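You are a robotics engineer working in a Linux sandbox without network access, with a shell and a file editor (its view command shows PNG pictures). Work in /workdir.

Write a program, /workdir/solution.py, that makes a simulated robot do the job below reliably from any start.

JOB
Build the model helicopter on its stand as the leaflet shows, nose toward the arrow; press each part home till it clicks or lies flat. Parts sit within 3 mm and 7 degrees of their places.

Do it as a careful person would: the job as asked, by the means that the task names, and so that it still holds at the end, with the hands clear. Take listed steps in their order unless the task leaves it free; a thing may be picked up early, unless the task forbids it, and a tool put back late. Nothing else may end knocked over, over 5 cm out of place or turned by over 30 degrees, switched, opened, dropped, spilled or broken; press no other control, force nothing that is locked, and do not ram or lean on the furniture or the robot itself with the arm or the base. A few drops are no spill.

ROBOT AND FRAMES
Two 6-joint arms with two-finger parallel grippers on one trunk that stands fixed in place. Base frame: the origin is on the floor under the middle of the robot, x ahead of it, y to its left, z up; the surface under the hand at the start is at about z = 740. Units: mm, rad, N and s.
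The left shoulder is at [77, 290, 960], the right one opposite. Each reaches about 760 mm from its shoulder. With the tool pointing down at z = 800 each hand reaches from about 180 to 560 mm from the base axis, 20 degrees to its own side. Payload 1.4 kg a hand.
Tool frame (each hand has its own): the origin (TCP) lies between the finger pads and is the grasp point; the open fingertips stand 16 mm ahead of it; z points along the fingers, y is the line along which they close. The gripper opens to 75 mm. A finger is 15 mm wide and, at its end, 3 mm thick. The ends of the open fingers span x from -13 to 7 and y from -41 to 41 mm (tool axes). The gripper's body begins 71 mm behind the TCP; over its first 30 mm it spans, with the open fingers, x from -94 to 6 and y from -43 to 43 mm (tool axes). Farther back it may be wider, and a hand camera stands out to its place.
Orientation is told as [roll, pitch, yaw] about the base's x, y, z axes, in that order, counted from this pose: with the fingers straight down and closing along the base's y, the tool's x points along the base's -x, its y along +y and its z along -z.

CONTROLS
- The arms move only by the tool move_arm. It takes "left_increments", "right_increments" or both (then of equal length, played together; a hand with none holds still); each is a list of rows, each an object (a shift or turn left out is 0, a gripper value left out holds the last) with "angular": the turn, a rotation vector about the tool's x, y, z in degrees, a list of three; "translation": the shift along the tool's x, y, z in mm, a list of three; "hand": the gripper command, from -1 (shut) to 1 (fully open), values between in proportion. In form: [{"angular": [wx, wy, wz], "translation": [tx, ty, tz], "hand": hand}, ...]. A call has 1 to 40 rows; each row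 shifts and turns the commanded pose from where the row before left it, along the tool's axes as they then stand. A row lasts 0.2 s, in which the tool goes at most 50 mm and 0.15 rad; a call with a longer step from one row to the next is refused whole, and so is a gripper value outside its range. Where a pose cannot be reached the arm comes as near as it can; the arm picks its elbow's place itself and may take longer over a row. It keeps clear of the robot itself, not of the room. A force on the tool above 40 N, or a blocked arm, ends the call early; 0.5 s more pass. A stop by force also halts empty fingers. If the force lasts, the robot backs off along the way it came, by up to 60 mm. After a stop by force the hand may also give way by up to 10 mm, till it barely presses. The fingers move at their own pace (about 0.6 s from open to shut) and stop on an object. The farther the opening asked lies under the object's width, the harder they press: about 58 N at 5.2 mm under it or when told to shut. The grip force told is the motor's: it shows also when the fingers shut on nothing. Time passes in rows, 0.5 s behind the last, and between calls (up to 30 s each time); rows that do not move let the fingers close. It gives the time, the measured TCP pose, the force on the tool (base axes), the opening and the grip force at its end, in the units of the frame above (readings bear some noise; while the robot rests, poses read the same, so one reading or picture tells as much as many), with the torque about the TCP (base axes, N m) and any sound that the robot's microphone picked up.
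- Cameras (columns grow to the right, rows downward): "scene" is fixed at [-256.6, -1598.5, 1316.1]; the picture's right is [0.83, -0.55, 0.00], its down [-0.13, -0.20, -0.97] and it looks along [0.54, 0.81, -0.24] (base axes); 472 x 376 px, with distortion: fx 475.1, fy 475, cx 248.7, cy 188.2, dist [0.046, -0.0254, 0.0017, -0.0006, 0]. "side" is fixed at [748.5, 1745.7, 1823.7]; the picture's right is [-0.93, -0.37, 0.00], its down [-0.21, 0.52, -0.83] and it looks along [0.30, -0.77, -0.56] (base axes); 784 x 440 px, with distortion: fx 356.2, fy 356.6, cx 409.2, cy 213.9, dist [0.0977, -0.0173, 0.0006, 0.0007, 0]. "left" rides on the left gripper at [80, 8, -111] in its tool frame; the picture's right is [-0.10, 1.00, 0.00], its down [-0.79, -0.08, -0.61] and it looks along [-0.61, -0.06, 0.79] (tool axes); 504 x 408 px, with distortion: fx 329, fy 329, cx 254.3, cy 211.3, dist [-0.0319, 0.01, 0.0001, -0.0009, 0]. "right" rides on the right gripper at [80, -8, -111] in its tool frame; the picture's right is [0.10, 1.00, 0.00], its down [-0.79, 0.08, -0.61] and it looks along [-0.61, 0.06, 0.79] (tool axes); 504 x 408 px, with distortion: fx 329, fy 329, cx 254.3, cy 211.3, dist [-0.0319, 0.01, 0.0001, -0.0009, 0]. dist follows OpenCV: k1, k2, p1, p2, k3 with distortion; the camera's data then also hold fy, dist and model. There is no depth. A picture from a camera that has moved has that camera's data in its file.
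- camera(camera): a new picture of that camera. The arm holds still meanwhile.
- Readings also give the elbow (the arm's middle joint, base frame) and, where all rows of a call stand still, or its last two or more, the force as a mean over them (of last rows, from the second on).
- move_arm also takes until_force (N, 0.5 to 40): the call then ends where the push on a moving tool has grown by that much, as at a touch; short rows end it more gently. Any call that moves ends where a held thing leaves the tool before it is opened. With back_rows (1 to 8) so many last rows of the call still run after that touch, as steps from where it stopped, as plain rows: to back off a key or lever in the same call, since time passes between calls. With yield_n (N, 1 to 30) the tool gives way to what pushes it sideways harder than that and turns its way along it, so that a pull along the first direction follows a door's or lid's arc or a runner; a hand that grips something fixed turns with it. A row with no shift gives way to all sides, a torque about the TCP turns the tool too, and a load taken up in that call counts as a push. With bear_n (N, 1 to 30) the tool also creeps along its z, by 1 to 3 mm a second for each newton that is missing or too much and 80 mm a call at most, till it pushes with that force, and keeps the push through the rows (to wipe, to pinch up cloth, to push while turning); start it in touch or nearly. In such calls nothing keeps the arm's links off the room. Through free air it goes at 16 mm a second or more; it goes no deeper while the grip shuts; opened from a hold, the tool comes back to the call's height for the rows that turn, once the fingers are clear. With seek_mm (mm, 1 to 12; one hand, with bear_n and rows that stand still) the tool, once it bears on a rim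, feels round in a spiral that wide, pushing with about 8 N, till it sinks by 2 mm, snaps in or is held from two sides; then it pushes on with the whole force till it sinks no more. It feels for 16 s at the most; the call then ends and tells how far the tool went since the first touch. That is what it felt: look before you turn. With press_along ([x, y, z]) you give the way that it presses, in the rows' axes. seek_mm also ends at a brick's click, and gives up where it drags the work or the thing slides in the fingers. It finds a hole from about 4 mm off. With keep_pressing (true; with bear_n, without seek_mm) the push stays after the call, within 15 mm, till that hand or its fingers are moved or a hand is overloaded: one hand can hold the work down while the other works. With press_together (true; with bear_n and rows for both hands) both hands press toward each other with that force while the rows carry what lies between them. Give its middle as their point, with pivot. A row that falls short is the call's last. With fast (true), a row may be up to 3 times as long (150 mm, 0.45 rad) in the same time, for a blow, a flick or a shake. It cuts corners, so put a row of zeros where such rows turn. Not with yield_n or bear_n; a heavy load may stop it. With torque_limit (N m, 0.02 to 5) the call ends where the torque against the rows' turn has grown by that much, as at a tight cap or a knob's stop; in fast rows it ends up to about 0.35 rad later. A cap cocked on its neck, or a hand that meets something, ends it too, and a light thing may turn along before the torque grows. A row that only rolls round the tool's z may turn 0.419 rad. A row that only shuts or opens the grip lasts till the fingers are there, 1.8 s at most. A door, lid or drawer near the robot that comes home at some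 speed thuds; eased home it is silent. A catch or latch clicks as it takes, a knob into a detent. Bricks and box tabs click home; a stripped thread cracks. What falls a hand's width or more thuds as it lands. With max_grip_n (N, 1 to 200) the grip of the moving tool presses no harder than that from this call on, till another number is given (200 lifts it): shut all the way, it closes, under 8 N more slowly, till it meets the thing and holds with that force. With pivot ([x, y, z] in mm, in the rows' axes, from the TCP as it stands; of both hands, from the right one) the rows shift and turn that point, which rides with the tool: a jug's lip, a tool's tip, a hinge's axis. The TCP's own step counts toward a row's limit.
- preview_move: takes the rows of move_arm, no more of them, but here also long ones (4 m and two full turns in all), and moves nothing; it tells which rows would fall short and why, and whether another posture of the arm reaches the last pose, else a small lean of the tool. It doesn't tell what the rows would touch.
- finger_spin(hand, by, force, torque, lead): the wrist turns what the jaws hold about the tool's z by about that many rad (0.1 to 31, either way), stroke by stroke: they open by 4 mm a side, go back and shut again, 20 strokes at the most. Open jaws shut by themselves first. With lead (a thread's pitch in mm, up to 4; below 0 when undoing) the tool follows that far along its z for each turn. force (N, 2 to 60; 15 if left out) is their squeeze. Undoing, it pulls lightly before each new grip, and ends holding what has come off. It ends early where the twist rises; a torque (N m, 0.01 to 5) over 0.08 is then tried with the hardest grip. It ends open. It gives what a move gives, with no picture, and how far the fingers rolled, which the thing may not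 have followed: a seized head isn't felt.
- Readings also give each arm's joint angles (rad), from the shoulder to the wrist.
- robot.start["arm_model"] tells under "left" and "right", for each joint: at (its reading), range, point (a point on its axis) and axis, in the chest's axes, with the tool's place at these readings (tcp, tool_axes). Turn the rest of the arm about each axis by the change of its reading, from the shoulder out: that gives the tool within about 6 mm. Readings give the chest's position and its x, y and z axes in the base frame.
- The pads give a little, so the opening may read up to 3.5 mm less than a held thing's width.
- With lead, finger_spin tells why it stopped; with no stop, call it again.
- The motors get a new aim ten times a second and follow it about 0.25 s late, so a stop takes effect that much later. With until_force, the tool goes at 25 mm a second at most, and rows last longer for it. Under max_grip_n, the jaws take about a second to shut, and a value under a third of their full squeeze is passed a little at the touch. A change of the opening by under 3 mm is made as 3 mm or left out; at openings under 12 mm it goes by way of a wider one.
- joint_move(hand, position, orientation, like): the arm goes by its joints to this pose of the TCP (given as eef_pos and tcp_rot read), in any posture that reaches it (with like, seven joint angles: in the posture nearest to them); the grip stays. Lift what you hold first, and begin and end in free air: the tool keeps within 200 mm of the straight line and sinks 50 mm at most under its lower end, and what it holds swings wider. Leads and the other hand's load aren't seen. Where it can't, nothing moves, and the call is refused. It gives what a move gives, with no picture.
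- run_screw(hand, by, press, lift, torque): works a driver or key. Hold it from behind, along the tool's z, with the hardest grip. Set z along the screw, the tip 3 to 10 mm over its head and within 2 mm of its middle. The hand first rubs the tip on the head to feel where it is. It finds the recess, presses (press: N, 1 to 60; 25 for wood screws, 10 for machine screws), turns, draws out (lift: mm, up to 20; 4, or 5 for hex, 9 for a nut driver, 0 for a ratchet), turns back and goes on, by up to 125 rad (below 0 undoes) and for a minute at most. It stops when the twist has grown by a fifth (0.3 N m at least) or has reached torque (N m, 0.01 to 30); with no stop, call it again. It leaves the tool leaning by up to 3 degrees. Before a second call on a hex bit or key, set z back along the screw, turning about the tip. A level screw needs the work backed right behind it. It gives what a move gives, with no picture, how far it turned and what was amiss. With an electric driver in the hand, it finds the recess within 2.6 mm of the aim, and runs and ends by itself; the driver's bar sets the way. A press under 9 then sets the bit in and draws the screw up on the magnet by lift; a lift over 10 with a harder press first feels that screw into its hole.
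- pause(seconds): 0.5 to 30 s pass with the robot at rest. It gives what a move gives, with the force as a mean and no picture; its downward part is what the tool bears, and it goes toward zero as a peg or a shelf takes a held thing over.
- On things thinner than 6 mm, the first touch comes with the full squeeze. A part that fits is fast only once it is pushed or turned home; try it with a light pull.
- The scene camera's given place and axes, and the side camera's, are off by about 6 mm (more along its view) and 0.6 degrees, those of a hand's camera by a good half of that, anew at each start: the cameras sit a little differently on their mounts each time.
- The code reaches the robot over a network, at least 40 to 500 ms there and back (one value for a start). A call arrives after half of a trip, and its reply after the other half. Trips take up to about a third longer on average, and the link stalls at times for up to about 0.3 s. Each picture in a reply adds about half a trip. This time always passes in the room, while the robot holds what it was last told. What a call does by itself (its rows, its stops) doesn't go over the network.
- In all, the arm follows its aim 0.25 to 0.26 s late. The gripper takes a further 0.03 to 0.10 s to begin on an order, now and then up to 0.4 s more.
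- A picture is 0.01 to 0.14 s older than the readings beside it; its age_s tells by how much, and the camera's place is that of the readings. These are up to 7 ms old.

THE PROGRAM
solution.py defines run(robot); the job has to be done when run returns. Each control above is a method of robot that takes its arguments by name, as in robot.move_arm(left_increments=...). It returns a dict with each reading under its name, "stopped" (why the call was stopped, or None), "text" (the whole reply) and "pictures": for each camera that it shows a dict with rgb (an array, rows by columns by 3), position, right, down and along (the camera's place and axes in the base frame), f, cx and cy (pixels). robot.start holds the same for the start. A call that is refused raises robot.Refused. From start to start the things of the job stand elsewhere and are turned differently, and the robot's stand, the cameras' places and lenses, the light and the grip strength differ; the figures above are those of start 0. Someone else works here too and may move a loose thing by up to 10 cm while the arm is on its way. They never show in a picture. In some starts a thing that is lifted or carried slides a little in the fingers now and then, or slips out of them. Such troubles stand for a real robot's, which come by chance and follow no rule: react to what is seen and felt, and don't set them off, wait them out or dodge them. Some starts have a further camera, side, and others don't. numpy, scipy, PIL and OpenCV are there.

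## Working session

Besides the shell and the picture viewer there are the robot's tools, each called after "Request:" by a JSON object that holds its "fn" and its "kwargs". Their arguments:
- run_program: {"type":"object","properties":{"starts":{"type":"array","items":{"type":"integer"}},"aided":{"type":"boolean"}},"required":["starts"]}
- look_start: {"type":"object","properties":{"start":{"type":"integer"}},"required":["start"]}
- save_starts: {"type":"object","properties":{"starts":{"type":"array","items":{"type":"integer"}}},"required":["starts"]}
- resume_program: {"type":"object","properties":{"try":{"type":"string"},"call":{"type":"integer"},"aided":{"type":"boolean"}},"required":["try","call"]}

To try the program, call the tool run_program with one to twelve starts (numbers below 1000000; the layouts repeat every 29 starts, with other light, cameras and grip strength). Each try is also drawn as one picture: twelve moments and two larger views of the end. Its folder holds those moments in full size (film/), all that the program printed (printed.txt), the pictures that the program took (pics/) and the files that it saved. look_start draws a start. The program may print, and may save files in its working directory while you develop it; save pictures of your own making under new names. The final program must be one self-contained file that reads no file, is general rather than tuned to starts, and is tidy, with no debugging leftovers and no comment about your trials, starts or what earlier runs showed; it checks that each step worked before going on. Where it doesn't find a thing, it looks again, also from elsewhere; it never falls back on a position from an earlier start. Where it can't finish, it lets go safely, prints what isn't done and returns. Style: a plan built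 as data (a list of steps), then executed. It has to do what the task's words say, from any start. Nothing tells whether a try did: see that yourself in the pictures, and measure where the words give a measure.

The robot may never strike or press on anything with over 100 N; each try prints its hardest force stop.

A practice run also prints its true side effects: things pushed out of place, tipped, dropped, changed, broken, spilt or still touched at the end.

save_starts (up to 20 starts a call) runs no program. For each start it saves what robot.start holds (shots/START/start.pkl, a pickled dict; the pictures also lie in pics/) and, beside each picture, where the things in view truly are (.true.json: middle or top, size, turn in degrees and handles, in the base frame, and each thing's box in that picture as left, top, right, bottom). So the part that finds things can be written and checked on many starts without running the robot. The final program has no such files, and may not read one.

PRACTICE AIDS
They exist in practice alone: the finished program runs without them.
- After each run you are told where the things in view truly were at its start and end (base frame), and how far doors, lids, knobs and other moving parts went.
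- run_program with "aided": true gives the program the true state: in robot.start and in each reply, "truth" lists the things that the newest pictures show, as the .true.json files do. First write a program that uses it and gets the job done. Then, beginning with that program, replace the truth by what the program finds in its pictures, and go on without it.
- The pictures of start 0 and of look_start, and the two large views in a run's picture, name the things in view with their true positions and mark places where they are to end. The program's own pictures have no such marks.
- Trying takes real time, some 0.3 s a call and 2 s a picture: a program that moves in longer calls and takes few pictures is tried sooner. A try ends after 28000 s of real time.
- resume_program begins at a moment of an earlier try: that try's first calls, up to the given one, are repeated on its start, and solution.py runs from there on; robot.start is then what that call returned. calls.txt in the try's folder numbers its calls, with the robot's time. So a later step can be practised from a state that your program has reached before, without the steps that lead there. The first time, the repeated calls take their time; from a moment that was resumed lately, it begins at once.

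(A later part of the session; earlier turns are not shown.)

```bash
cd /workdir; cat src/d_vision.py src/e_calibration.py
```

```text
from c_parts import *
# ---------------------------------------------------------------- pictures

COLOURS = [None, "dark", "light", "slate", "red", "blue", "green", "gold", "brown"]


def sample(image, uv):
    uv = uv.astype(np.float32)
    return cv2.remap(image, uv[..., 0], uv[..., 1], cv2.INTER_LINEAR, borderMode=cv2.BORDER_REPLICATE)


def table_colour(images):
    """The commonest colour in the half of these pictures that the fingers leave free."""
    logs = np.log(np.vstack([image[:len(image) // 2:3, ::3].reshape(-1, 3) for image in images]) + 8.0)
    tint = logs - logs[:, 1:2]
    near = np.ones(len(logs), bool)
    for width in (0.25, 0.12, 0.06):
        near = norm(tint - np.median(tint[near], axis=0)) < width
    return np.median(tint[near], axis=0) + np.median(logs[near, 1])


class Picture:
    """A hand camera's picture, freed of distortion, with the joint angles at which it was taken."""

    def __init__(self, data, side, opening, table, held=None):
        K = np.array([[data["f"], 0, data["cx"]], [0, data.get("fy", data["f"]), data["cy"]], [0, 0, 1]])
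        self.f, self.c, self.size = np.diag(K)[:2], K[:2, 2], np.array(data["rgb"].shape[1::-1])
        maps = cv2.initUndistortRectifyMap(K, np.array(data.get("dist", [0] * 5), float), None, K,
                                           tuple(self.size), cv2.CV_32FC1)
        rgb = cv2.remap(data["rgb"].astype(np.float32), *maps, cv2.INTER_CUBIC, borderMode=cv2.BORDER_REPLICATE)
        self.rgb = cv2.GaussianBlur(np.clip(rgb, 0, 255), (0, 0), 0.6)
        axes = Rotation.from_matrix(np.array([data["right"], data["down"], data["along"]]).T).as_matrix()
        self.q = backward(side, pose(axes, data["position"]) @ inv(CAMERA_MOUNT[side]))[0]
        self.side, self.opening, self.table, self.held, self.maps = side, opening, table, held, None
        self.layers = [self.rgb]

    def shared_with(self, other):
        """This picture with only the edges that the other one has too: those of what rides with the hand."""
        shared = copy(self)
        shared.layers = [self.rgb, other.rgb]
        return shared

    def project(self, points):
        return points[..., :2] / np.maximum(points[..., 2:], 1.0) * self.f + self.c

    def rays(self, uv):
        return np.c_[(np.asarray(uv, float) - self.c) / self.f, np.ones(len(uv))]

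    def inside(self, uv, border=3):
        return ((uv > border) & (uv < self.size - 1 - border)).all(-1)

    def colour_maps(self):
        """For each of COLOURS, how well each pixel fits it; the first is the bare table."""
        if self.maps is None:
            logs = np.log(self.rgb + 8) - self.table
            a, b, light = logs[..., 0] - logs[..., 1], logs[..., 2] - logs[..., 1], logs.mean(-1)
            cool, plain = 0.87 * b - 0.5 * a, ramp(np.abs(0.87 * a + 0.5 * b), 0.18, 0.1)
            self.maps = np.array([
                ramp(np.hypot(a, b / 1.4), 0.09, 0.045) * ramp(light, -0.95, -0.6),
                ramp(light, -0.4, -0.65) * plain * ramp(cool, 0.55, 0.42),
                ramp(light, -0.7, -0.35) * plain * ramp(cool, 0.04, 0.12) * ramp(cool, 0.42, 0.34),
                ramp(light, -1.0, -0.7) * plain * ramp(cool, 0.28, 0.35) * ramp(cool, 0.62, 0.52),
                ramp(a, 0.12, 0.3) * ramp(b, -0.15, -0.03),
                ramp(cool, 0.42, 0.55),
                ramp(a, -0.08, -0.2) * ramp(b, 0.1, 0.0),
                ramp(b, -0.1, -0.28) * ramp(a, -0.25, -0.15),
                ramp(a, 0.04, 0.09) * ramp(a, 0.33, 0.25) * ramp(b, 0.04, -0.02) * ramp(b, -0.4, -0.28)], np.float32)
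        return self.maps

    def covered(self, shapes, margin):
        """The pixels behind these (shape, pose in the camera's frame) pairs."""
        mask = np.zeros(self.size[::-1], np.uint8)
        for shape, T in shapes:
            for corners, _ in shape.pieces:
                points = move(T, corners)
                if points[:, 2].min() > 5:
                    cv2.fillConvexPoly(mask, cv2.convexHull(self.project(points).round().astype(np.int32)), 1)
        return cv2.dilate(mask, np.ones((2 * margin + 1,) * 2, np.uint8)) > 0


def visible_edges(picture, shape, T, others=(), outline_only=False):
    """The edge samples of a shape at pose T (camera frame) that the picture should show."""
    eye = inv(T)[:3, 3]
    back = eye - shape.point
    a, b = ((back * face).sum(1) > 0 for face in shape.faces)
    k = np.flatnonzero((a != b) | (shape.sharp & a & b & (not outline_only)))
    X = move(T, shape.point[k])
    keep = (X[:, 2] > 30) & picture.inside(picture.project(X))
    k, X = k[keep], X[keep]
    keep = shape.hit(eye, -back[k], -0.15)[0] > (99 if outline_only else 0.999)
    for other, place, grow in others:
        keep &= other.hit(inv(place)[:3, 3], X @ place[:3, :3], grow)[0] > 0.999
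    return k[keep]


def edge_profiles(picture, shape, T, k, reach):
    """Contrast across each edge sample, how a twist of the shape moves the sample, and its weight."""
    X = move(T, shape.point[k])
    uv = picture.project(X)
    along = picture.project(X + shape.tangent[k] @ T[:3, :3].T) - uv
    t = unit(along)
    n = t[:, ::-1] * [1, -1]
    steps = np.arange(-reach - 1, reach + 1.01, 0.5)
    places = uv[:, None] + steps[:, None] * n[:, None]
    shades = np.array([sum(sample(rgb, places + a * t[:, None]) for a in (-1, 0, 1)) / 3 for rgb in picture.layers])
    slopes = norm(shades[:, :, 2:] - shades[:, :, :-2])
    slope, contrast = slopes.min(0), (slopes / ((shades[:, :, 2:] + shades[:, :, :-2]).mean(3) / 2 + 25)).min(0)
    a = n * picture.f / X[:, 2:]
    g = np.c_[a, -(a * X[:, :2]).sum(1) / X[:, 2]] @ T[:3, :3]
    weight = np.minimum(norm(along) * shape.length[k] / 3, 1)
    return steps[1:-1], slope, contrast, np.c_[np.cross(shape.point[k], g), g], weight


def nearest_edges(steps, slope, contrast, reach):
    """Offset and strength of the likeliest edge in each profile."""
    peak = (slope[:, 1:-1] >= slope[:, 2:]) & (slope[:, 1:-1] > slope[:, :-2])
    strength = peak * contrast[:, 1:-1]
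    j = (strength / (strength + 0.15) * np.exp(-(steps[1:-1] / reach) ** 2)).argmax(1)
    i = np.arange(len(j))
    a, b, c = slope[i, j], slope[i, j + 1], slope[i, j + 2]
    offset = steps[j + 1] + np.clip(0.25 * (a - c) / np.minimum(a - 2 * b + c, -1e-6), -0.5, 0.5)
    return offset, strength[i, j] ** 2 / (strength[i, j] ** 2 + 0.08 ** 2)


def fuse(A, cov_a, B, cov_b):
    """The pose and covariance from two independent estimates."""
    gain = cov_a @ np.linalg.inv(cov_a + cov_b)
    return A @ twist(gain @ untwist(inv(A) @ B)), cov_a - gain @ cov_a


class Fit:
    """The pose (camera frame) at which a shape's edges lie best on a picture's, near a guess with a covariance."""

    def __init__(self, picture, shape, guess, cov, others=(), outline_only=False):
        self.T, self.cov, self.quality, self.seen = guess, cov, 0.0, 0.0
        self.guess = guess  # DEV
        prior = np.linalg.inv(cov)
        for reach in (None, 3.0, 2.0, 1.5, 1.5):
            if reach != 1.5:
                k = visible_edges(picture, shape, self.T, others, outline_only)
            if len(k) < 8:
                return
            if reach is None:
                self.T = guess @ twist(self.search(picture, shape, k[::1 + len(k) // 500], cov))
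                continue
            steps, slope, contrast, J, weight = edge_profiles(picture, shape, self.T, k, reach)
            offset, strength = nearest_edges(steps, slope, contrast, reach)
            away, step = untwist(inv(guess) @ self.T), np.zeros(6)
            for _ in range(3):
                w = weight * strength / (1 + ((offset - J @ step) / (0.35 * reach)) ** 2)
                info, pull = J.T @ (J * w[:, None]), J.T @ (w * offset)
                step = np.linalg.solve(info + prior, pull - prior @ away)
            self.T = self.T @ twist(step)
        self.seen = weight.sum()
        self.quality = (weight * strength * (np.abs(offset - J @ step) < 1)).sum() / self.seen
        self.settle(shape.point[k], info, pull - info @ step, guess)

    def settle(self, points, info, pull, guess):
        """Weighs the fit against the guess; an outline that is slightly too wide makes a thing seem nearer."""
        X, eye = move(self.T, points), inv(self.T)[:3, 3] - points.mean(0)
        size = norm(unit(X) - unit(X.mean(0))).mean() * norm(eye)
        depth = np.r_[0, 0, 0, eye] * (0.003 + 0.0005 * norm(eye) / size)
        self.own_cov = np.linalg.inv(info + np.linalg.inv(spread(20, 50)))
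        self.own = self.T @ twist(self.own_cov @ pull)
        self.own_cov = self.own_cov + np.outer(depth, depth) + spread(6 / size, 0.08)
        self.T, self.cov = fuse(guess, self.cov, self.own, self.own_cov)

    def search(self, picture, shape, k, cov):
        """Tries twists drawn from the covariance, ever closer round the best of them."""
        J = edge_profiles(picture, shape, self.T, k, 0)[3]
        reach = np.clip(np.ceil(3 * np.percentile(np.sqrt(((J @ cov) * J).sum(1)), 90)), 2, 40)
        steps, _, contrast, J, weight = edge_profiles(picture, shape, self.T, k, reach)
        strength = contrast / (contrast + 0.12)
        strength -= ndimage.uniform_filter1d(strength, 17, axis=1)
        root, dice, best = np.linalg.cholesky(cov), np.random.default_rng(0), np.zeros((1, 6))
        for width, keep in ((1.0, 24), (0.4, 12), (0.16, 6), (0.07, 1)):
            blurred = ndimage.gaussian_filter1d(strength, max(0.3 * width * reach, 0.5), axis=1)
            tries = np.vstack([best, np.repeat(best, 900 // len(best), 0) + width * dice.normal(size=(900 // len(best) * len(best), 6))])
            index = np.clip(np.round(2 * (tries @ root.T @ J.T - steps[0])), 0, len(steps) - 1).astype(int)
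            score = blurred[np.arange(len(k)), index] @ weight
            best = tries[np.argsort(0.004 * abs(score.max()) * (tries ** 2).sum(1) - score)[:keep]]
        return root @ best[0]


class Finder:
    """Finds things that lie on the table in one picture, by their colours."""

    def __init__(self, picture, camera, hidden):
        self.picture, self.camera, self.view = picture, camera, inv(camera)
        self.scale = picture.f[0] / (1.15 * (camera[2, 3] - TABLE))
        self.maps = picture.colour_maps() * ~hidden
        self.known = np.pad(~hidden[2:-2, 2:-2], 2)
        wide = np.ones((2 * int(round(2.5 * self.scale)) + 1,) * 2, np.uint8)
        self.rough = np.array([self.maps[0]] + [cv2.dilate(m, wide) for m in self.maps[1:]])

    def scores(self, shape, rest, turn, spots, maps):
        """How well the shape, resting so and turned so, fits the picture at each of these spots."""
        T = placed(*spots.mean(0), turn, rest)
        points, colours = shape.looks(move(inv(T), self.camera[:3, 3]) - shape.middle)
        X = move(self.view @ placed(0, 0, turn, rest), points) + (spots @ self.view[:3, :2].T)[:, None]
        u, v = np.moveaxis(np.clip(self.picture.project(X) + 0.5, 0, self.picture.size - 1).astype(int), -1, 0)
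        layer = np.array([COLOURS.index(c) for c in colours])
        match, known, own = maps[layer, v, u], self.known[v, u], layer > 0
        inner, outer = ((match * known)[:, k].sum(1) / (known[:, k].sum(1) + 1e-6) for k in (own, ~own))
        return inner * np.sqrt(outer) * ramp(known.mean(1), 0.3, 0.75) * (0.8 + 0.2 * known.mean(1))

    def shown(self, shape, T):
        """The share of a shape at pose T that the picture shows."""
        X = move(self.view @ T, shape.probes)
        u, v = np.clip(self.picture.project(X) + 0.5, 0, self.picture.size - 1).astype(int).T
        share = (self.known[v, u] & (X[:, 2] > 30)).mean()
        return share * ramp(share, 0.3, 0.8)

    def agreement(self, shape, T):
        around = np.array(list(product((0, -1.5, 1.5), repeat=2)))
        return self.scores(shape, shift(-T[0, 3], -T[1, 3], 0) @ T, 0, T[:2, 3] + around, self.maps).max()

    def polish(self, shape, rest, x, y, turn):
        around = np.array([[i, j] for i in (0, -1, 1) for j in (0, -1, 1)])
        for step in (3.0, 2.0, 2.0, 1.0, 1.0):
            turns = turn + np.array([0, -1, 1]) * min(1.5 * step / shape.radius, 0.2)
            centre = np.array([x, y]) + move(placed(0, 0, turn, rest), shape.middle)[:2]
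            spots = [centre - move(placed(0, 0, t, rest), shape.middle)[:2] + step * around for t in turns]
            scores = np.array([self.scores(shape, rest, t, s, self.maps) for t, s in zip(turns, spots)])
            i, j = np.unravel_index(scores.argmax(), scores.shape)
            (x, y), turn = spots[i][j], turns[i]
        return scores.max(), placed(x, y, turn, rest)

    def find(self, shape, rests, near=None, within=np.inf):
        """The likeliest (score, pose) pairs; the search starts from the colour of the shape's first solid."""
        key = self.maps[COLOURS.index(shape.pieces[0][1])] > 0.4
        size = int(self.scale * (60 + shape.radius))
        key &= cv2.blur(self.maps[0], (size, size)) > 0.12 * cv2.blur(self.known.astype(np.float32), (size, size))
        v, u = np.nonzero(key)
        cell = max(2, int(4 * self.scale))
        first = np.unique(v // cell * 1000 + u // cell, return_index=True)[1]
        rays = self.picture.rays(np.c_[u[first], v[first]]) @ self.camera[:3, :3].T
        rays, found = rays[rays[:, 2] < -0.3], []
        for rest, period in rests:
            anchor = move(rest, shape.solids[0][1])
            seeds = self.camera[:2, 3] + rays[:, :2] * (anchor[2] - self.camera[2, 3]) / rays[:, 2:]
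            seeds = seeds[(seeds[:, 0] > 120) & (seeds[:, 0] < 850)]
            if near is not None:
                seeds = seeds[norm(seeds - near[:2]) < within + shape.radius]
            patch = np.unique(np.round(seeds / 150), axis=0, return_inverse=True)[1].ravel()
            for group in (seeds[patch == i] for i in range(patch.max(initial=-1) + 1)):
                turns = np.arange(0, max(period, 0.01), min(7 / shape.radius, 0.4))
                spots = [group - (rz(t) @ anchor)[:2] for t in turns]
                scores = np.array([self.scores(shape, rest, t, s, self.rough) for t, s in zip(turns, spots)])
                for _ in range(3):
                    i, j = np.unravel_index(scores.argmax(), scores.shape)
                    if scores[i, j] > 0.4:
                        found.append((scores[i, j], rest, *spots[i][j], turns[i]))
                    scores[np.ix_(np.cos(turns - turns[i]) > 0.5, norm(group - group[j]) < 15)] = 0
        found.sort(key=lambda f: -f[0])
        return sorted((self.polish(shape, *f[1:]) for f in found[:10]), key=lambda f: -f[0])
from d_vision import *
# ---------------------------------------------------------------- where the hands truly are

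# The errors of an arm: six joint offsets, six sags under its weight, twists of its foot and of its camera.
USUAL_ERRORS = np.r_[np.zeros(6), 0, 0.5, 0.3, 0.85, -0.55, np.zeros(13)] * DEG
ERROR_DOUBT = np.r_[np.full(6, 1.8 * DEG), np.full(6, 0.25 * DEG), np.full(3, 0.5 * DEG), 1.5, 1.5, 3,
                    np.full(3, 0.35 * DEG), 2.5, 2.5, 4.5]
PICTURE_DOUBT = spread(0.12, 0.45)


class Landmark:
    """A thing at rest on the table, for as long as it stays where it is."""

    def __init__(self, T):
        self.T, self.column = T, None

    def freedom(self):
        """Its own twists for a turn about the vertical and for shifts along x and y."""
        R = self.T[:3, :3]
        return np.array([np.r_[R[2], 0, 0, 0], np.r_[0, 0, 0, R[0]], np.r_[0, 0, 0, R[1]]]).T


class Calibration:
    """The errors of both arms and their cameras, solved together with the landmarks' places."""

    def __init__(self):
        self.errors = dict.fromkeys(SIDE, USUAL_ERRORS)
        self.columns = {side: 24 * i + np.arange(24) for i, side in enumerate(SIDE)}
        self.cov, self.landmarks, self.sightings = np.diag(np.tile(ERROR_DOUBT, 2) ** 2), [], []

    def mount(self, side):
        return CAMERA_MOUNT[side] @ twist(self.errors[side][18:])

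    def foot(self, side):
        return shift(*shoulder(side)) @ twist(self.errors[side][12:18]) @ shift(*-shoulder(side))

    def slack(self, side, q):
        return self.errors[side][:6] + self.errors[side][6:12] * weight_on_joints(q)

    def tool(self, side, q):
        return self.foot(side) @ forward(side, q + self.slack(side, q))

    def camera(self, picture):
        return self.tool(picture.side, picture.q) @ self.mount(picture.side)

    def reading(self, side, T):
        """The joint readings at which the tool truly has the pose T, and how far they are inside the limits."""
        q, room = backward(side, inv(self.foot(side)) @ T)
        q = q - self.slack(side, q - self.slack(side, q))
        return q, np.minimum(room, np.minimum(q - JOINT_LOW, JOINT_HIGH - q).min(-1))

    def predict(self, side, q, landmark):
        """The pose in the camera's frame of a landmark (None: the fingers), and its derivatives."""
        J, k = np.zeros((6, len(self.cov))), self.columns[side]
        seen = inv(self.mount(side))
        if landmark:
            T, points, axes = chain(side, q + self.slack(side, q))
            local = inv(self.foot(side)) @ landmark.T
            seen, back = seen @ inv(T) @ local, -adjoint(inv(local))
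            joints = back @ np.c_[axes, np.cross(points, axes)].T
            J[:, k[:18]] = np.c_[joints, joints * weight_on_joints(q), back @ adjoint(shift(*shoulder(side)))]
            if landmark.column:
                J[:, landmark.column:landmark.column + 3] = landmark.freedom()
        J[:, k[18:]] = -adjoint(inv(seen))
        return seen, J

    def expect(self, picture, landmark):
        """The pose that this picture should show, with its covariance."""
        seen, J = self.predict(picture.side, picture.q, landmark)
        return seen, J @ self.cov @ J.T + carry(inv(seen), PICTURE_DOUBT) * (1 if landmark else 0.1)

    def add(self, picture, landmark, fit):
        if landmark and not landmark.column:
            landmark.column = len(self.cov)
            self.landmarks.append(landmark)
            self.cov = np.pad(self.cov, (0, 3))
            self.cov[-3:, -3:] = np.diag([0.1, 5, 5]) ** 2
        cov = fit.own_cov + carry(inv(fit.own), PICTURE_DOUBT) * bool(landmark)
        self.sightings.append((picture.side, picture.q, landmark, inv(fit.own), cov))

    def solve(self, rounds=2):
        """Gauss-Newton steps in which sightings that disagree count less."""
        prior = np.r_[np.tile(ERROR_DOUBT, 2) ** -2, np.tile([1, 1e-4, 1e-4], len(self.landmarks))]
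        for _ in range(rounds):
            H, g = np.diag(prior), np.zeros(len(prior))
            g[:48] = prior[:48] * np.concatenate([self.errors[side] - USUAL_ERRORS for side in SIDE])
            for side, q, landmark, back, cov in self.sightings:
                seen, J = self.predict(side, q, landmark)
                miss = untwist(back @ seen)
                discord = miss @ np.linalg.solve(cov + J @ self.cov @ J.T, miss)
                trust = np.linalg.solve(cov, J).T * (discord < 300) / (1 + discord / 15)
                H += trust @ J
                g += trust @ miss
            self.cov = np.linalg.inv(H)
            step = -self.cov @ g
            self.errors = {side: self.errors[side] + step[k] for side, k in self.columns.items()}
            for mark in self.landmarks:
                mark.T = mark.T @ twist(mark.freedom() @ step[mark.column:mark.column + 3])
```

```bash
cd /workdir; cat build.py dev/ed.py dev/sm.py dev/tr.py dev/pr.sh dev/ck.py; ls dev runs
```

```text
"""python build.py [final] [extra.py]: concatenates src/*.py into solution.py"""
import glob,sys,re
final='final' in sys.argv;out=[]
for f in sorted(glob.glob('/workdir/src/[a-z]_*.py')):
    L=[l for l in open(f).read().split('\n') if not re.match(r'from [a-z]_\w+ import \*',l) and not(final and l.rstrip().endswith('# DEV'))]
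    out.append('\n'.join(L).strip('\n'))
s='\n\n\n'.join(out)+'\n'
s=re.sub(r'\n{4,}','\n\n\n',s)
for a in sys.argv[1:]:
    if a.endswith('.py'): s+='\n'+open(a).read()
    elif a.startswith('@'):
        import pickle,base64
        run,call=a[1:].split(':');C=pickle.load(open(glob.glob('/workdir/runs/%s*/log.pkl'%run)[0],'rb'))[2]
        c=[c for c in C if c[0]==int(call)][-1];print(c[:3]);s+='RESUME=%r\n'%base64.b64encode(c[3])
    elif '=' in a: s+=a+'\n'
compile(s,'s','exec');open('/workdir/solution.py','w').write(s);print(len(s.split('\n')),'lines')
def sub(f,a,b,n=1):
    s=open('/workdir/src/'+f).read();assert s.count(a)>=1,(f,a);assert n!=1 or s.count(a)==1,(f,a,s.count(a));open('/workdir/src/'+f,'w').write(s.replace(a,b))
def between(f,a,b,new):
    """replaces from the start of a up to the start of b (b=None: the end)"""
    s=open('/workdir/src/'+f).read();assert s.count(a)==1,(f,a,s.count(a));i=s.index(a);j=s.index(b,i+1) if b else len(s);open('/workdir/src/'+f,'w').write(s[:i]+new+s[j:])
"""python dev/sm.py RUNPREFIX [from-kind]: one line per move"""
import sys,glob,re
for f in sorted(glob.glob('/workdir/runs/%s*/log.txt'%sys.argv[1])):
    print('#####',f.split('/')[-2]);out=[];legs=0;on=len(sys.argv)<3
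    def add(s):
        if out: out[-1]+=' '+s
    for l in open(f):
        t,l=l[:5].strip(),re.sub(r'\s+',' ',l[6:].strip()).replace('[ ','[').replace(' ]',']').replace('-0. ','0 ').replace('. ',' ').replace('.]',']')
        h=re.search(r' h (\S+)',l)
        if l.startswith('leg'): legs+=1;continue
        if legs: add('L%d'%legs);legs=0
        if l.startswith('CHECK'): ck=l[6:]
        elif l.startswith('=='): on=on or sys.argv[2] in l;out.append('%s/%s %s:'%(t,ck,l[3:])) if on else 0
        elif l.startswith('land'):
            if out: out[-1]=re.sub(r' \|\S+$','',out[-1])
            add('|%.0f'%float(h[1]))
        elif l.startswith('slide'):
            if out: out[-1]=re.sub(r' s[-\d]+$','',out[-1])
            add('s%.0f'%float(h[1]))
        elif l.startswith('press'): last=l.split()[1]
        elif l.startswith('relaxed'): add('P%s h%.1f'%(last,float(h[1])))
        elif l.startswith('> heard'): add(l[9:].upper())
        elif l.startswith('RESULT'): add('R'+l[l.index('['):])
        elif l.startswith('grip'): add('q'+l.split(' q ')[1].split()[0])
        elif l.startswith('held q'): hq=l
        elif l.startswith('slid'): add('SLID('+hq[7:]+')')
        elif l.startswith('down'):
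            if 'None' not in l or abs(float(l.split(']')[0].split()[-1]))>5: add(l[:70])
        elif l.startswith(('model','locate','shut','set down','moving')): pass
        elif out: add('{'+l[:90]+'}')
        elif on and not l.startswith('find'): print(t,l[:100])
    print('\n'.join(o[:420] for o in out))
"""python dev/tr.py RUN [kind]: held part relative to the stand, seen vs. truth"""
import sys
sys.path.insert(0,'/workdir/dev')
from lv import *
NAME={'stand':'building stand','battery':'flight battery','spacer':'rotor spacer','frame':'helicopter frame'}
S,E=load(sys.argv[1])
for n,s in enumerate(S):
    ev=[e for e in E if e[1]==n];h=[e for e in ev if e[0]=='held'];m=[e for e in ev if e[0]=='model']
    if not h or not s.get('truth') or (len(sys.argv)>2 and sys.argv[2] not in h[0][2]): continue
    k=KINDS[h[0][2]];tt=[t for t in s['truth'] if t['name']==NAME.get(k.name,k.name)];st=[t for t in s['truth'] if t['name']=='building stand']
    if not tt: continue
    t=max(tt,key=lambda t:t['centre'][2]);out='%3d %5.0f %-8s q%.2f tilt true %s'%(n,s['time'],k.name[:8],h[0][3][0][1],t.get('tilt'))
    if m and st:
        R=inv(m[0][3][0][0])@h[0][3][0][0];c=move(R,k.shape.middle)
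        d=rz(-st[0]['yaw']*DEG)@(np.array(t['centre'])-np.r_[st[0]['centre'][:2],740])
        out+=' seen %.1f  centre err %s yaw err %.1f  model q%.2f n%d'%(np.arccos(R[2,2])/DEG,c-d,(np.arctan2(R[1,0],R[0,0])/DEG-t['yaw']+st[0]['yaw']+90)%180-90,m[0][3][0][1],m[0][3][0][2])
    print(out)
#!/bin/bash
# dev/pr.sh RUN [pattern-from] : compact print
f=$(ls -d /workdir/runs/$1*|head -1)/log.txt
grep -v -e " find .*" $f | sed -e 's/  */ /g' -e 's/\[ /[/g' -e 's/-0\. /0 /g' -e 's/\([0-9]\)\. /\1 /g' -e 's/\([0-9]\)\.\]/\1]/g' | cut -c1-170
"""helpers to open checkpoints offline"""
import sys,glob
sys.path.insert(0,'/workdir/src');sys.path.insert(0,'/workdir/dev')
from z_dev import *
import z_dev
def checks(run): return pickle.load(open(glob.glob('/workdir/runs/%s*/log.pkl'%run)[0],'rb'))
def at(run,call):
    c=[c for c in checks(run)[2] if c[0]==call][-1];return restore(c[3],None)[0]
def pic(s,held=None): return Picture(s['data'],s['side'],s['opening'],s['table'],held)
dev:
012_start0.dim.pkl
012_start0.pkl
012_start1.dim.pkl
012_start1.pkl
012_start2.dim.pkl
012_start2.pkl
012_start20.dim.pkl
012_start20.pkl
D.pkl
ck.py
cols.pkl
cols.py
det.py
det2.py
det3.py
dimfit.py
ed.py
ffit.py
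heldtest.py
lv.py
names.py
o0.txt
ov.py
pdbg.py
plantest.py
pm.py
pmap.py
pr.sh
resid.py
scene.py
slidetest.py
sm.py
st.py
t1.py
tr.py
zoom.py

runs:
002_start1
004_start0
005_start0
006_start0
007_start0
008_start0
009_start0
010_start0
011_start0
012_start0
012_start1
012_start2
012_start20
013_start0
014_start0
014_start2
015_start0
016_start0
016_start2
017_start0
017_start2
018_start0
018_start2
019_start0
019_start2
020_start0
020_start2
021_start0
022_start0
022_start1
022_start2
022_start3
022_start5
022_start6
023_start0
023_start11
023_start2
023_start3
023_start5
023_start6
```

```bash
cd /workdir; python dev/sm.py 023_start5; python dev/sm.py 023_start3; cp -r src old/src_023
```

```text
##### 023_start5
157/62 motor r+45s33w18 r+45w18 l-40w18 l+50w18: q0.63
224/76 motor r+45w17 l-40w18 l+50w18: SLID(0.65 0.75 110 [0.2 0 1.5 -2.7 0.1 3.7])
253/94 landing gear r+19w29 r+19w29: q0.66
281/105 landing gear r+19w29: |8 L1 s5 P32 h2.5
331/129 landing gear r+19w29: |2 s3 SNAP P17 h0.4 R[0.1 -0.2 -0.2 -0.2 -0.1 0.5] q 0.61 0.75
364/148 upper rotor SW:r-45/t43 r+45w17 r+45w17 r+25w17 r+25w17: {swung [-4.4 -1.2 -2.9] None} {find None None}
412/166 frame l+14w13 l+14w13 r+0w32 r+0w32: q0.79
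449/182 frame l+15w12 r+0w32 r+0w32:
476/197 frame r+0w32 r+0w32: q0.7
510/209 frame r+0w31: |1 s2 SNAP P17 h-0.2 R[0.1 0.5 -0.1 -0.4 0.1 -0.7] q 0.65 0.71
554/233 motor l-40w18 l+50w18: {route cost 1.18} q0.76
588/247 motor l+50w17: |3 s1 SNAP P17 h0.6 R[0 1.1 0 2.9 -0.4 1] q 0.64 0.67
637/269 motor r+35w18 r-54w18: q0.61
671/283 motor r-54w17: |5 s7 L9 s11 L5 s10 L9 s13
773/325 motor r-55w17: |8 L1 s9 L10 s12 L2 s12
851/362 motor r-54w17: |6 L14 SNAP P32 h0.5 R[0.2 0.5 0 -0.5 -0.1 -0.5] q 0.66 0.78
936/399 receiver r+25w21 r+25w21: {wide None 0.75} q0.57
967/415 receiver r+25w21: SLID(0.53 0.65 76 [-0.2 -2.6 0.5 -0.3 0.1 1.2]) {stand moved} |6 L13 s3 SNAP P17 h0.7 {> right hand out of reach, approached as far as the arm can: row 1 (row 1: the arm can't t} {stand moved} R[0.3 -0.4 -0.5 -0.1 0.1 0.8] q 0.61 0.76
1041/449 battery l+35w45 l+35w45 r+0w23 r+0w23: q0.86
1071/460 battery l+35w45 r+0w23 r+0w23:
1100/475 battery r+0w23 r+0w23: q0.87
1135/489 battery r+0w23: |5 L14
1198/518 battery r+0w23: |5 L12 s0 P7 h-0.2 R[0.3 0.3 -0.2 -0.7 -0.2 2.9] q 0.62 0.91
1257/546 main shaft r-45w13 r+59w13: q0.5
1296/571 main shaft r+60w12: SLID(0.57 0.77 196 [-0.1 -0.3 -0.3 -4.1 0.1 -2.1]) {stand moved} |24 L2 s2 SNAP P17 h-0.5 R[0.2 0.4 0 -1.6 0.5 0.3] q 0.58 0.68
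1379/623 canopy l+0w46 l+0w46 r+4w46 r+4w46: q0.74
1407/635 canopy l+0w46 r+4w46 r+4w46:
1429/649 canopy r+4w46 r+4w46: q0.47
1462/661 canopy r+5w46: |9 s6 L5 s2 SNAP P17 h-0.2 R[-0.2 -0.9 0.6 0.9 0.1 -0.5] q 0.52 0.67
1530/693 tail boom r+25w15 r+25w15: q0.65
1551/704 tail boom r+25w15: |9 L14
1618/731 tail boom r+25w15: |9 L8 s2 SNAP P17 h0.7 R[-0.1 0.1 0 -1.4 -0.3 0.9] q 0.63 0.67
1674/760 swashplate l+45w24 l+45w24: q0.96
1710/774 swashplate l+45w23: |60 s1 P7 h1.8 R[0.7 0.5 0 -0.5 -0.3 0.2] q 0.69 0.82
1766/806 lower rotor SW:l-35/t33 l+45w17 l+45w17: {swung [-3.1 -1.3 1.2] None} {find lower rotor 0.07 0.04 0.05 0.03 0.01 [604.8 169.4 740]} {find lower rotor 0.67 0.52 0.41 0.24 0.20 0.36 0.35 0.43 0.37 0.25 0.36 0.34 0.27 0.44 [66}
1840/824 lower rotor l+45w17 l+45w17: q0.83
1874/850 lower rotor l+45w16: |47 s2 P7 h5.7
1928/879 lower rotor l+45w16: |45 s1 P7 h3.2
1973/904 lower rotor l+45w16: |48 s2 P7 h3.5
2022/931 lower rotor l+46w16 r+19w17 r+19w17: SLID(0.25 0.63 202 [-2.8 -3.2 -2 0.3 -0.7 0.6])
2049/945 lower rotor r+19w17 r+19w17: q0.76
2083/958 lower rotor r+19w16: |44 s2 P7 h3.0
2130/983 lower rotor r+19w16: |48 s2 P7 h2.2 R[-1.3 2.2 9.9 -0.7 -0.5 0.4] q 0.37 0.26
2180/1013 spacer r+19w14 r+19w14: down [-1.3 0.9 -22.4] None [-6.7 -3.2 10.4] {missed [-1.3 1.1 -22.8] 26.5 [-3.5 -1.3 4.6]}
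2200/1023 spacer r-19w14 r-19w14: {route cost 2.32} q0.49
2225/1034 spacer r-19w13: |34 s0 P7 h1.5 R[0.3 -0.3 0 0.1 -0.1 -0] q 0.56 0.73 {find upper rotor 0.59 0.59 0.36 0.37 0.21 0.47 0.19 0.29 0.27 0.24 0.20 0.16 0.16 0.15 [66}
2307/1060 upper rotor SW:r+35 r+35w17 r+35w17: {swung [-2.5 -3.6 2.5] None} {find upper rotor 0.58 0.18 [653.6 -274.4 740]}
2342/1086 upper rotor r+10w17 r+10w17 r+25w17 r+25w17: q0.66
2369/1100 upper rotor r+10w16 r+25w17 r+25w17: {wide None 0.6} {not there} {find upper rotor 0.51 0.50 0.08 0.14 0.08 0.20 0.10 0.08 0.12 0.11 0.16 0.08 [433 -308.3 7}
2397/1115 upper rotor r+25w17 r+25w17: q0.62
2418/1126 upper rotor r+24w16: |13 s2 P7 h7.8
2455/1144 upper rotor r+24w16: |16 s2 P7 h6.4
2488/1163 upper rotor r+24w16: |15 s2 P7 h1.4 R[2.7 0.4 -23.7 -0.1 0.4 1.4] q 0.37 0.68
2523/1185 flybar r-19w15 r-19w15: {route cost 3.54} q0.72
2547/1196 flybar r-19w14: {route cost 17.9} |1 s2 SNAP P17 h0.2 R[-0.3 0 -0.1 0.2 0.2 1.1] q 0.55 0.70
##### 023_start3
130/61 landing gear l+0w29 l+0w29: q0.79
179/71 landing gear l+0w29: |4 SNAP P17 h1.5 R[0.1 -0.1 -0.1 0.6 -0.1 1.4] q 0.75 0.85
208/91 frame l+0w32 l+0w32: q0.83
232/105 frame l+0w31: |2 SNAP P17 h0.2 R[0 0.5 0 0.1 0 0.5] q 0.74 0.79
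263/123 motor r-30w18 r+59w18: q0.76
292/136 motor r+59w17: {stand moved} |9 L1 s3 SNAP P17 h1.6 POP R[0.7 -1.8 0 -2.9 -0.7 1.6] q 0.64 0.53
328/156 motor l+40w18 l-50w18: q0.6
355/168 motor l-49w17: SLID(0.61 0.69 118 [0.3 1 0.3 -0.6 0 0.8]) |9 L3 s4 SNAP P32 h1.4 R[-0.2 -0.2 0 0 -0.1 -0.5] q 0.73 0.77
404/193 receiver r+0w21 r+0w21: q0.87
430/206 receiver r+0w21: {stand moved} |6 L1 s2 SNAP P32 h0.5 R[0 -0.2 0.3 -0.8 -0.3 2] q 0.76 0.83
477/233 battery l+19w23 l+19w23: q0.89
504/244 battery l+19w23: |5 L2 s1 P32 h-0.1 R[0.7 -0.5 0.1 0 -0.5 0.9] q 0.62 0.93
549/269 main shaft r+15/t-14w5 r+4w5 r-45w13 r+59w13: q0.5
583/284 main shaft r+3w4 r-45w13 r+59w13:
606/297 main shaft r-45w13 r+59w13: q0.68
622/307 main shaft r+60w12: |16 {> stopped in row 4 (right hand): the held thing left the tool} {DROPPED} {find main shaft 0.58 0.11 0.09 0.10 0.17 0.12 0.10 0.26 0.09 0.09 0.14 0.06 0.07 0.14 [477}
680/325 main shaft r-42/t28s-18w5 r+75w5: q0.55
711/354 main shaft r+73w4: {stand moved} |16 s1 SNAP P22 h-0.9 R[0.3 0.3 0 0.3 0 -0] q 0.58 0.68
759/378 canopy l+10w46 l+10w46: q0.7
785/390 canopy l+9w46: {stand moved} |9 s8 L1 s4 SNAP P32 h1.3 R[0.1 -0.7 0.2 2.1 -0.1 1.3] q 0.58 0.69
846/423 tail boom r-34/t-34w5 r+55/t55w5 l+10w15 l+10w15: q0.6
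882/439 tail boom r+54/t54w4 l+10w15 l+10w15: {not there} {find tail boom 0.59 0.21 0.23 0.18 0.16 0.15 0.12 0.12 0.11 0.07 0.04 [373.6 261.9 748.8]}
919/456 tail boom l-34/t-34w5 l+55/t55w5 l+10w15 l+10w15: q0.69
955/471 tail boom l+54/t53w4 l+10w15 l+10w15:
978/485 tail boom l+10w15 l+10w15: q0.79
997/497 tail boom l+9w15: |10 L5 s1 SNAP P32 h-0.9 R[1.2 0.3 -0.8 1.6 0.4 3.1] q 0.73 0.78
1040/523 swashplate r-4w24 r-4w24: q0.74
1068/536 swashplate r-5w23: |61 s1 P27 h-7.0 R[-0.6 1 0 -0.2 0.2 -0.4] q 0.65 0.84
1122/571 lower rotor l+45w17 l+45w17: q0.61
1152/583 lower rotor l+45w16: |58 L14
1198/609 lower rotor l+45w16: |57 L7 s26 L14 R[-0.3 4.1 -2.2 -2.1 1 3.8] q 0.53 0.10
1275/649 spacer r-4w14 r-4w14: q0.87
1305/662 spacer r-4w13: |41 L3 s-0 P7 h-13.6 R[0.7 0.3 0 -0.1 -0.6 0] q 0.66 0.41
1347/687 upper rotor r+45w17 r+45w17: q0.21
1372/700 upper rotor r+45w16: |15 s0 P7 h-10.3 R[0.5 -3 -10.6 0.4 -1.3 6.6] q 0.46 0.25
1406/720 flybar r+10w15 r+10w15: {wide None 0.76} q0.7
1430/733 flybar r+9w14: |2 s3 SNAP {> stopped in row 6 (right hand): the force on the tool passed its limit at 41 N (the readi} P32 h-10.6 R[-1.5 0.2 0.2 -0.7 -0.2 1] q 0.59 0.69
```

```bash
cd /workdir; diff old/src_022/i_hand.py src/i_hand.py | head -120; cat old/src_022/j_fitting.py | sed -n 20,100p
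```

```text
20c20
<         self.held, self.parked, self.sounds, self.bias = None, False, "", np.zeros(6)
---
>         self.held, self.parked, self.bias = None, False, np.zeros(6)
32c32,33
<         self.sounds += "".join(line for line in reply["text"].splitlines() if line.startswith("heard"))
---
>         heard = "".join(line for line in reply["text"].splitlines() if line.startswith("heard"))
>         self.world.clicks += heard.count("snap") - heard.count("pop")
76c77,78
<             if norm(miss[:2]) < across and abs(miss[2]) < upright and norm(untwist(inv(self.T) @ T)[:3]) < 0.8 * DEG:
---
>             near = norm(miss[:2]) < across and abs(miss[2]) < upright and norm(untwist(inv(self.T) @ T)[:3]) < 0.8 * DEG
>             if near or self.force[2] > 5:
79a82,93
>     def reach(self, T):
>         """Brings the empty hand down from over a tool pose, in steps; tells whether nothing was in its way."""
>         self.home_in(backed(T, HOVER), 1.5, 6)
>         for height in (20, 11, 3):
>             if self.force[2] < 5:
>                 self.line(backed(T, height), 5)
>         self.home_in(T, 1.2, 1.2)
>         log("down", self.miss(T), self.stopped, self.force)  # DEV
>         if self.force[2] > 5:
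>             self.line(backed(self.T, self.force[2] - 2))
>         return norm(self.miss(T)) < 4.5
> 
86a101,103
>     def gap(self, q, opening):
>         return min(self.world.gap(shape, T, 22) for shape, T in self.bodies(q, opening))
> 
96,99c113,114
<         def gap(q):
<             return min(self.world.gap(shape, T, 22) for shape, T in self.bodies(q, opening))
< 
<         ends = [(forward(self.side, q)[:3, 3], gap(q), self.outline(q, opening)[:, 2].min()) for q in (self.q, goal)]
---
>         ends = [(forward(self.side, q)[:3, 3], self.gap(q, opening), self.outline(q, opening)[:, 2].min())
>                 for q in (self.q, goal)]
111c126
<                 cost += (max(0, wanted - gap(q)) / 3) ** 2 + (max(0, floor - points[:, 2].min()) / 10) ** 2
---
>                 cost += (max(0, wanted - self.gap(q, opening)) / 3) ** 2 + (max(0, floor - points[:, 2].min()) / 10) ** 2
137a153,159
>     def beside(self, T):
>         """A tool pose a little above and beside another, from which the camera sees another background."""
>         q = self.posture(T)
>         q = self.raised(q, self.outline(q, self.opening)[:, 2].min() + 30, 0.4)
>         aside = max((q + (turn, 0, 0, 0, 0, 0) for turn in (-0.05, 0.05)), key=lambda q: self.gap(q, self.opening))
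>         return self.cal.tool(self.side, aside)
> 
174a197,205
> 
>     def lower(self, tool, step, force, floor):
>         """Goes down toward a tool pose in steps, till the load bears with a force or the hand is this high over the pose."""
>         for _ in range(30):
>             if self.force[2] > force or -self.miss(tool)[2] < floor:
>                 break
>             level = min(self.cal.tool(self.side, q)[2, 3] for q in (self.q, self.aim)) - step
>             self.follow([self.posture(lifted(tool, level - tool[2, 3]))], 3, self.aim)
>         self.aim = self.q + self.give(-max(0, self.force[2]) * UP)
    def inside(self):
        return self.height() < max(self.step.entry - 4, self.step.entry / 2)

    def state(self, tag, *a):  # DEV
        x = untwist(inv(self.seat) @ self.hand.T @ inv(self.hand.held.grip))  # DEV
        log(tag, x[:3] / DEG, self.offset(), "h", self.height(), "F", self.hand.force, *a)  # DEV

    def land(self):
        """Lowers the part till it touches; tells whether it has gone in."""
        hand = self.hand
        for height in (8, 5, 2.5, -3, -6):
            hand.follow([hand.posture(lifted(self.tool, self.step.entry + height))], 3, hand.aim if height < 0 else None)
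            if height < 3: self.state("land")  # DEV
            if hand.force[2] > (1.5 if height < 0 else 2.5):
                break
        return self.inside()

    def feel(self, reach, legs=14):
        """Rubs the part lightly to and fro over the rim, in a star; tells whether it has dropped in."""
        hand, rim = self.hand, self.height()
        push, drag, bias = TOUCH, 0.8, np.zeros(3)
        start = np.arctan2(-self.offset()[1], -self.offset()[0])
        for leg in range(legs):
            spot = reach * rz(start + leg * 160 * DEG)[:, 0]
            way = unit((spot - self.offset()) * (1, 1, 0))
            hand.lean(shift(*spot) @ lifted(self.tool, rim), drag * way + bias - push * UP)
            self.state("leg", spot[:2], "drag", drag, "push", push)  # DEV
            if self.height() < rim - 2.2:
                return True
            miss = (spot - self.offset()) * (1, 1, 0)
            drag = np.clip(drag + 0.12 * miss @ way, 0, 2.5)
            bias += 0.06 * miss
            push += 0.5 * (TOUCH - hand.force[2])
        return False

    def slide(self):
        """Slides the part down as far as it goes lightly; tells whether it is past the rim."""
        hand = self.hand
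        for _ in range(6):
            before = self.height()
            if before < 2.5:
                break
            hand.follow([hand.posture(lifted(self.tool, max(before - 30, -2)))], 3, hand.aim, 3, until_force=10)
            self.state("slide")  # DEV
            if self.height() > before - 3:
                break
        return self.inside()

    def press(self):
        """Presses harder and harder; tells whether the part has clicked or, if it is not one that does, lies flat."""
        hand = self.hand
        for force in (6, 12, 17, 22, 27, 32) if self.step.clicks is not False else (6, 12):
            hand.bear(force)
            self.state("press %d" % force)  # DEV
            if hand.sounds:
                break
        hand.relax()
        self.state("relaxed")  # DEV
        return bool(hand.sounds) or not self.step.clicks and self.height() < 2.5

    def withdraw(self):
        self.hand.relax()
        self.hand.line(lifted(self.tool, self.step.entry + 13), 6)
```

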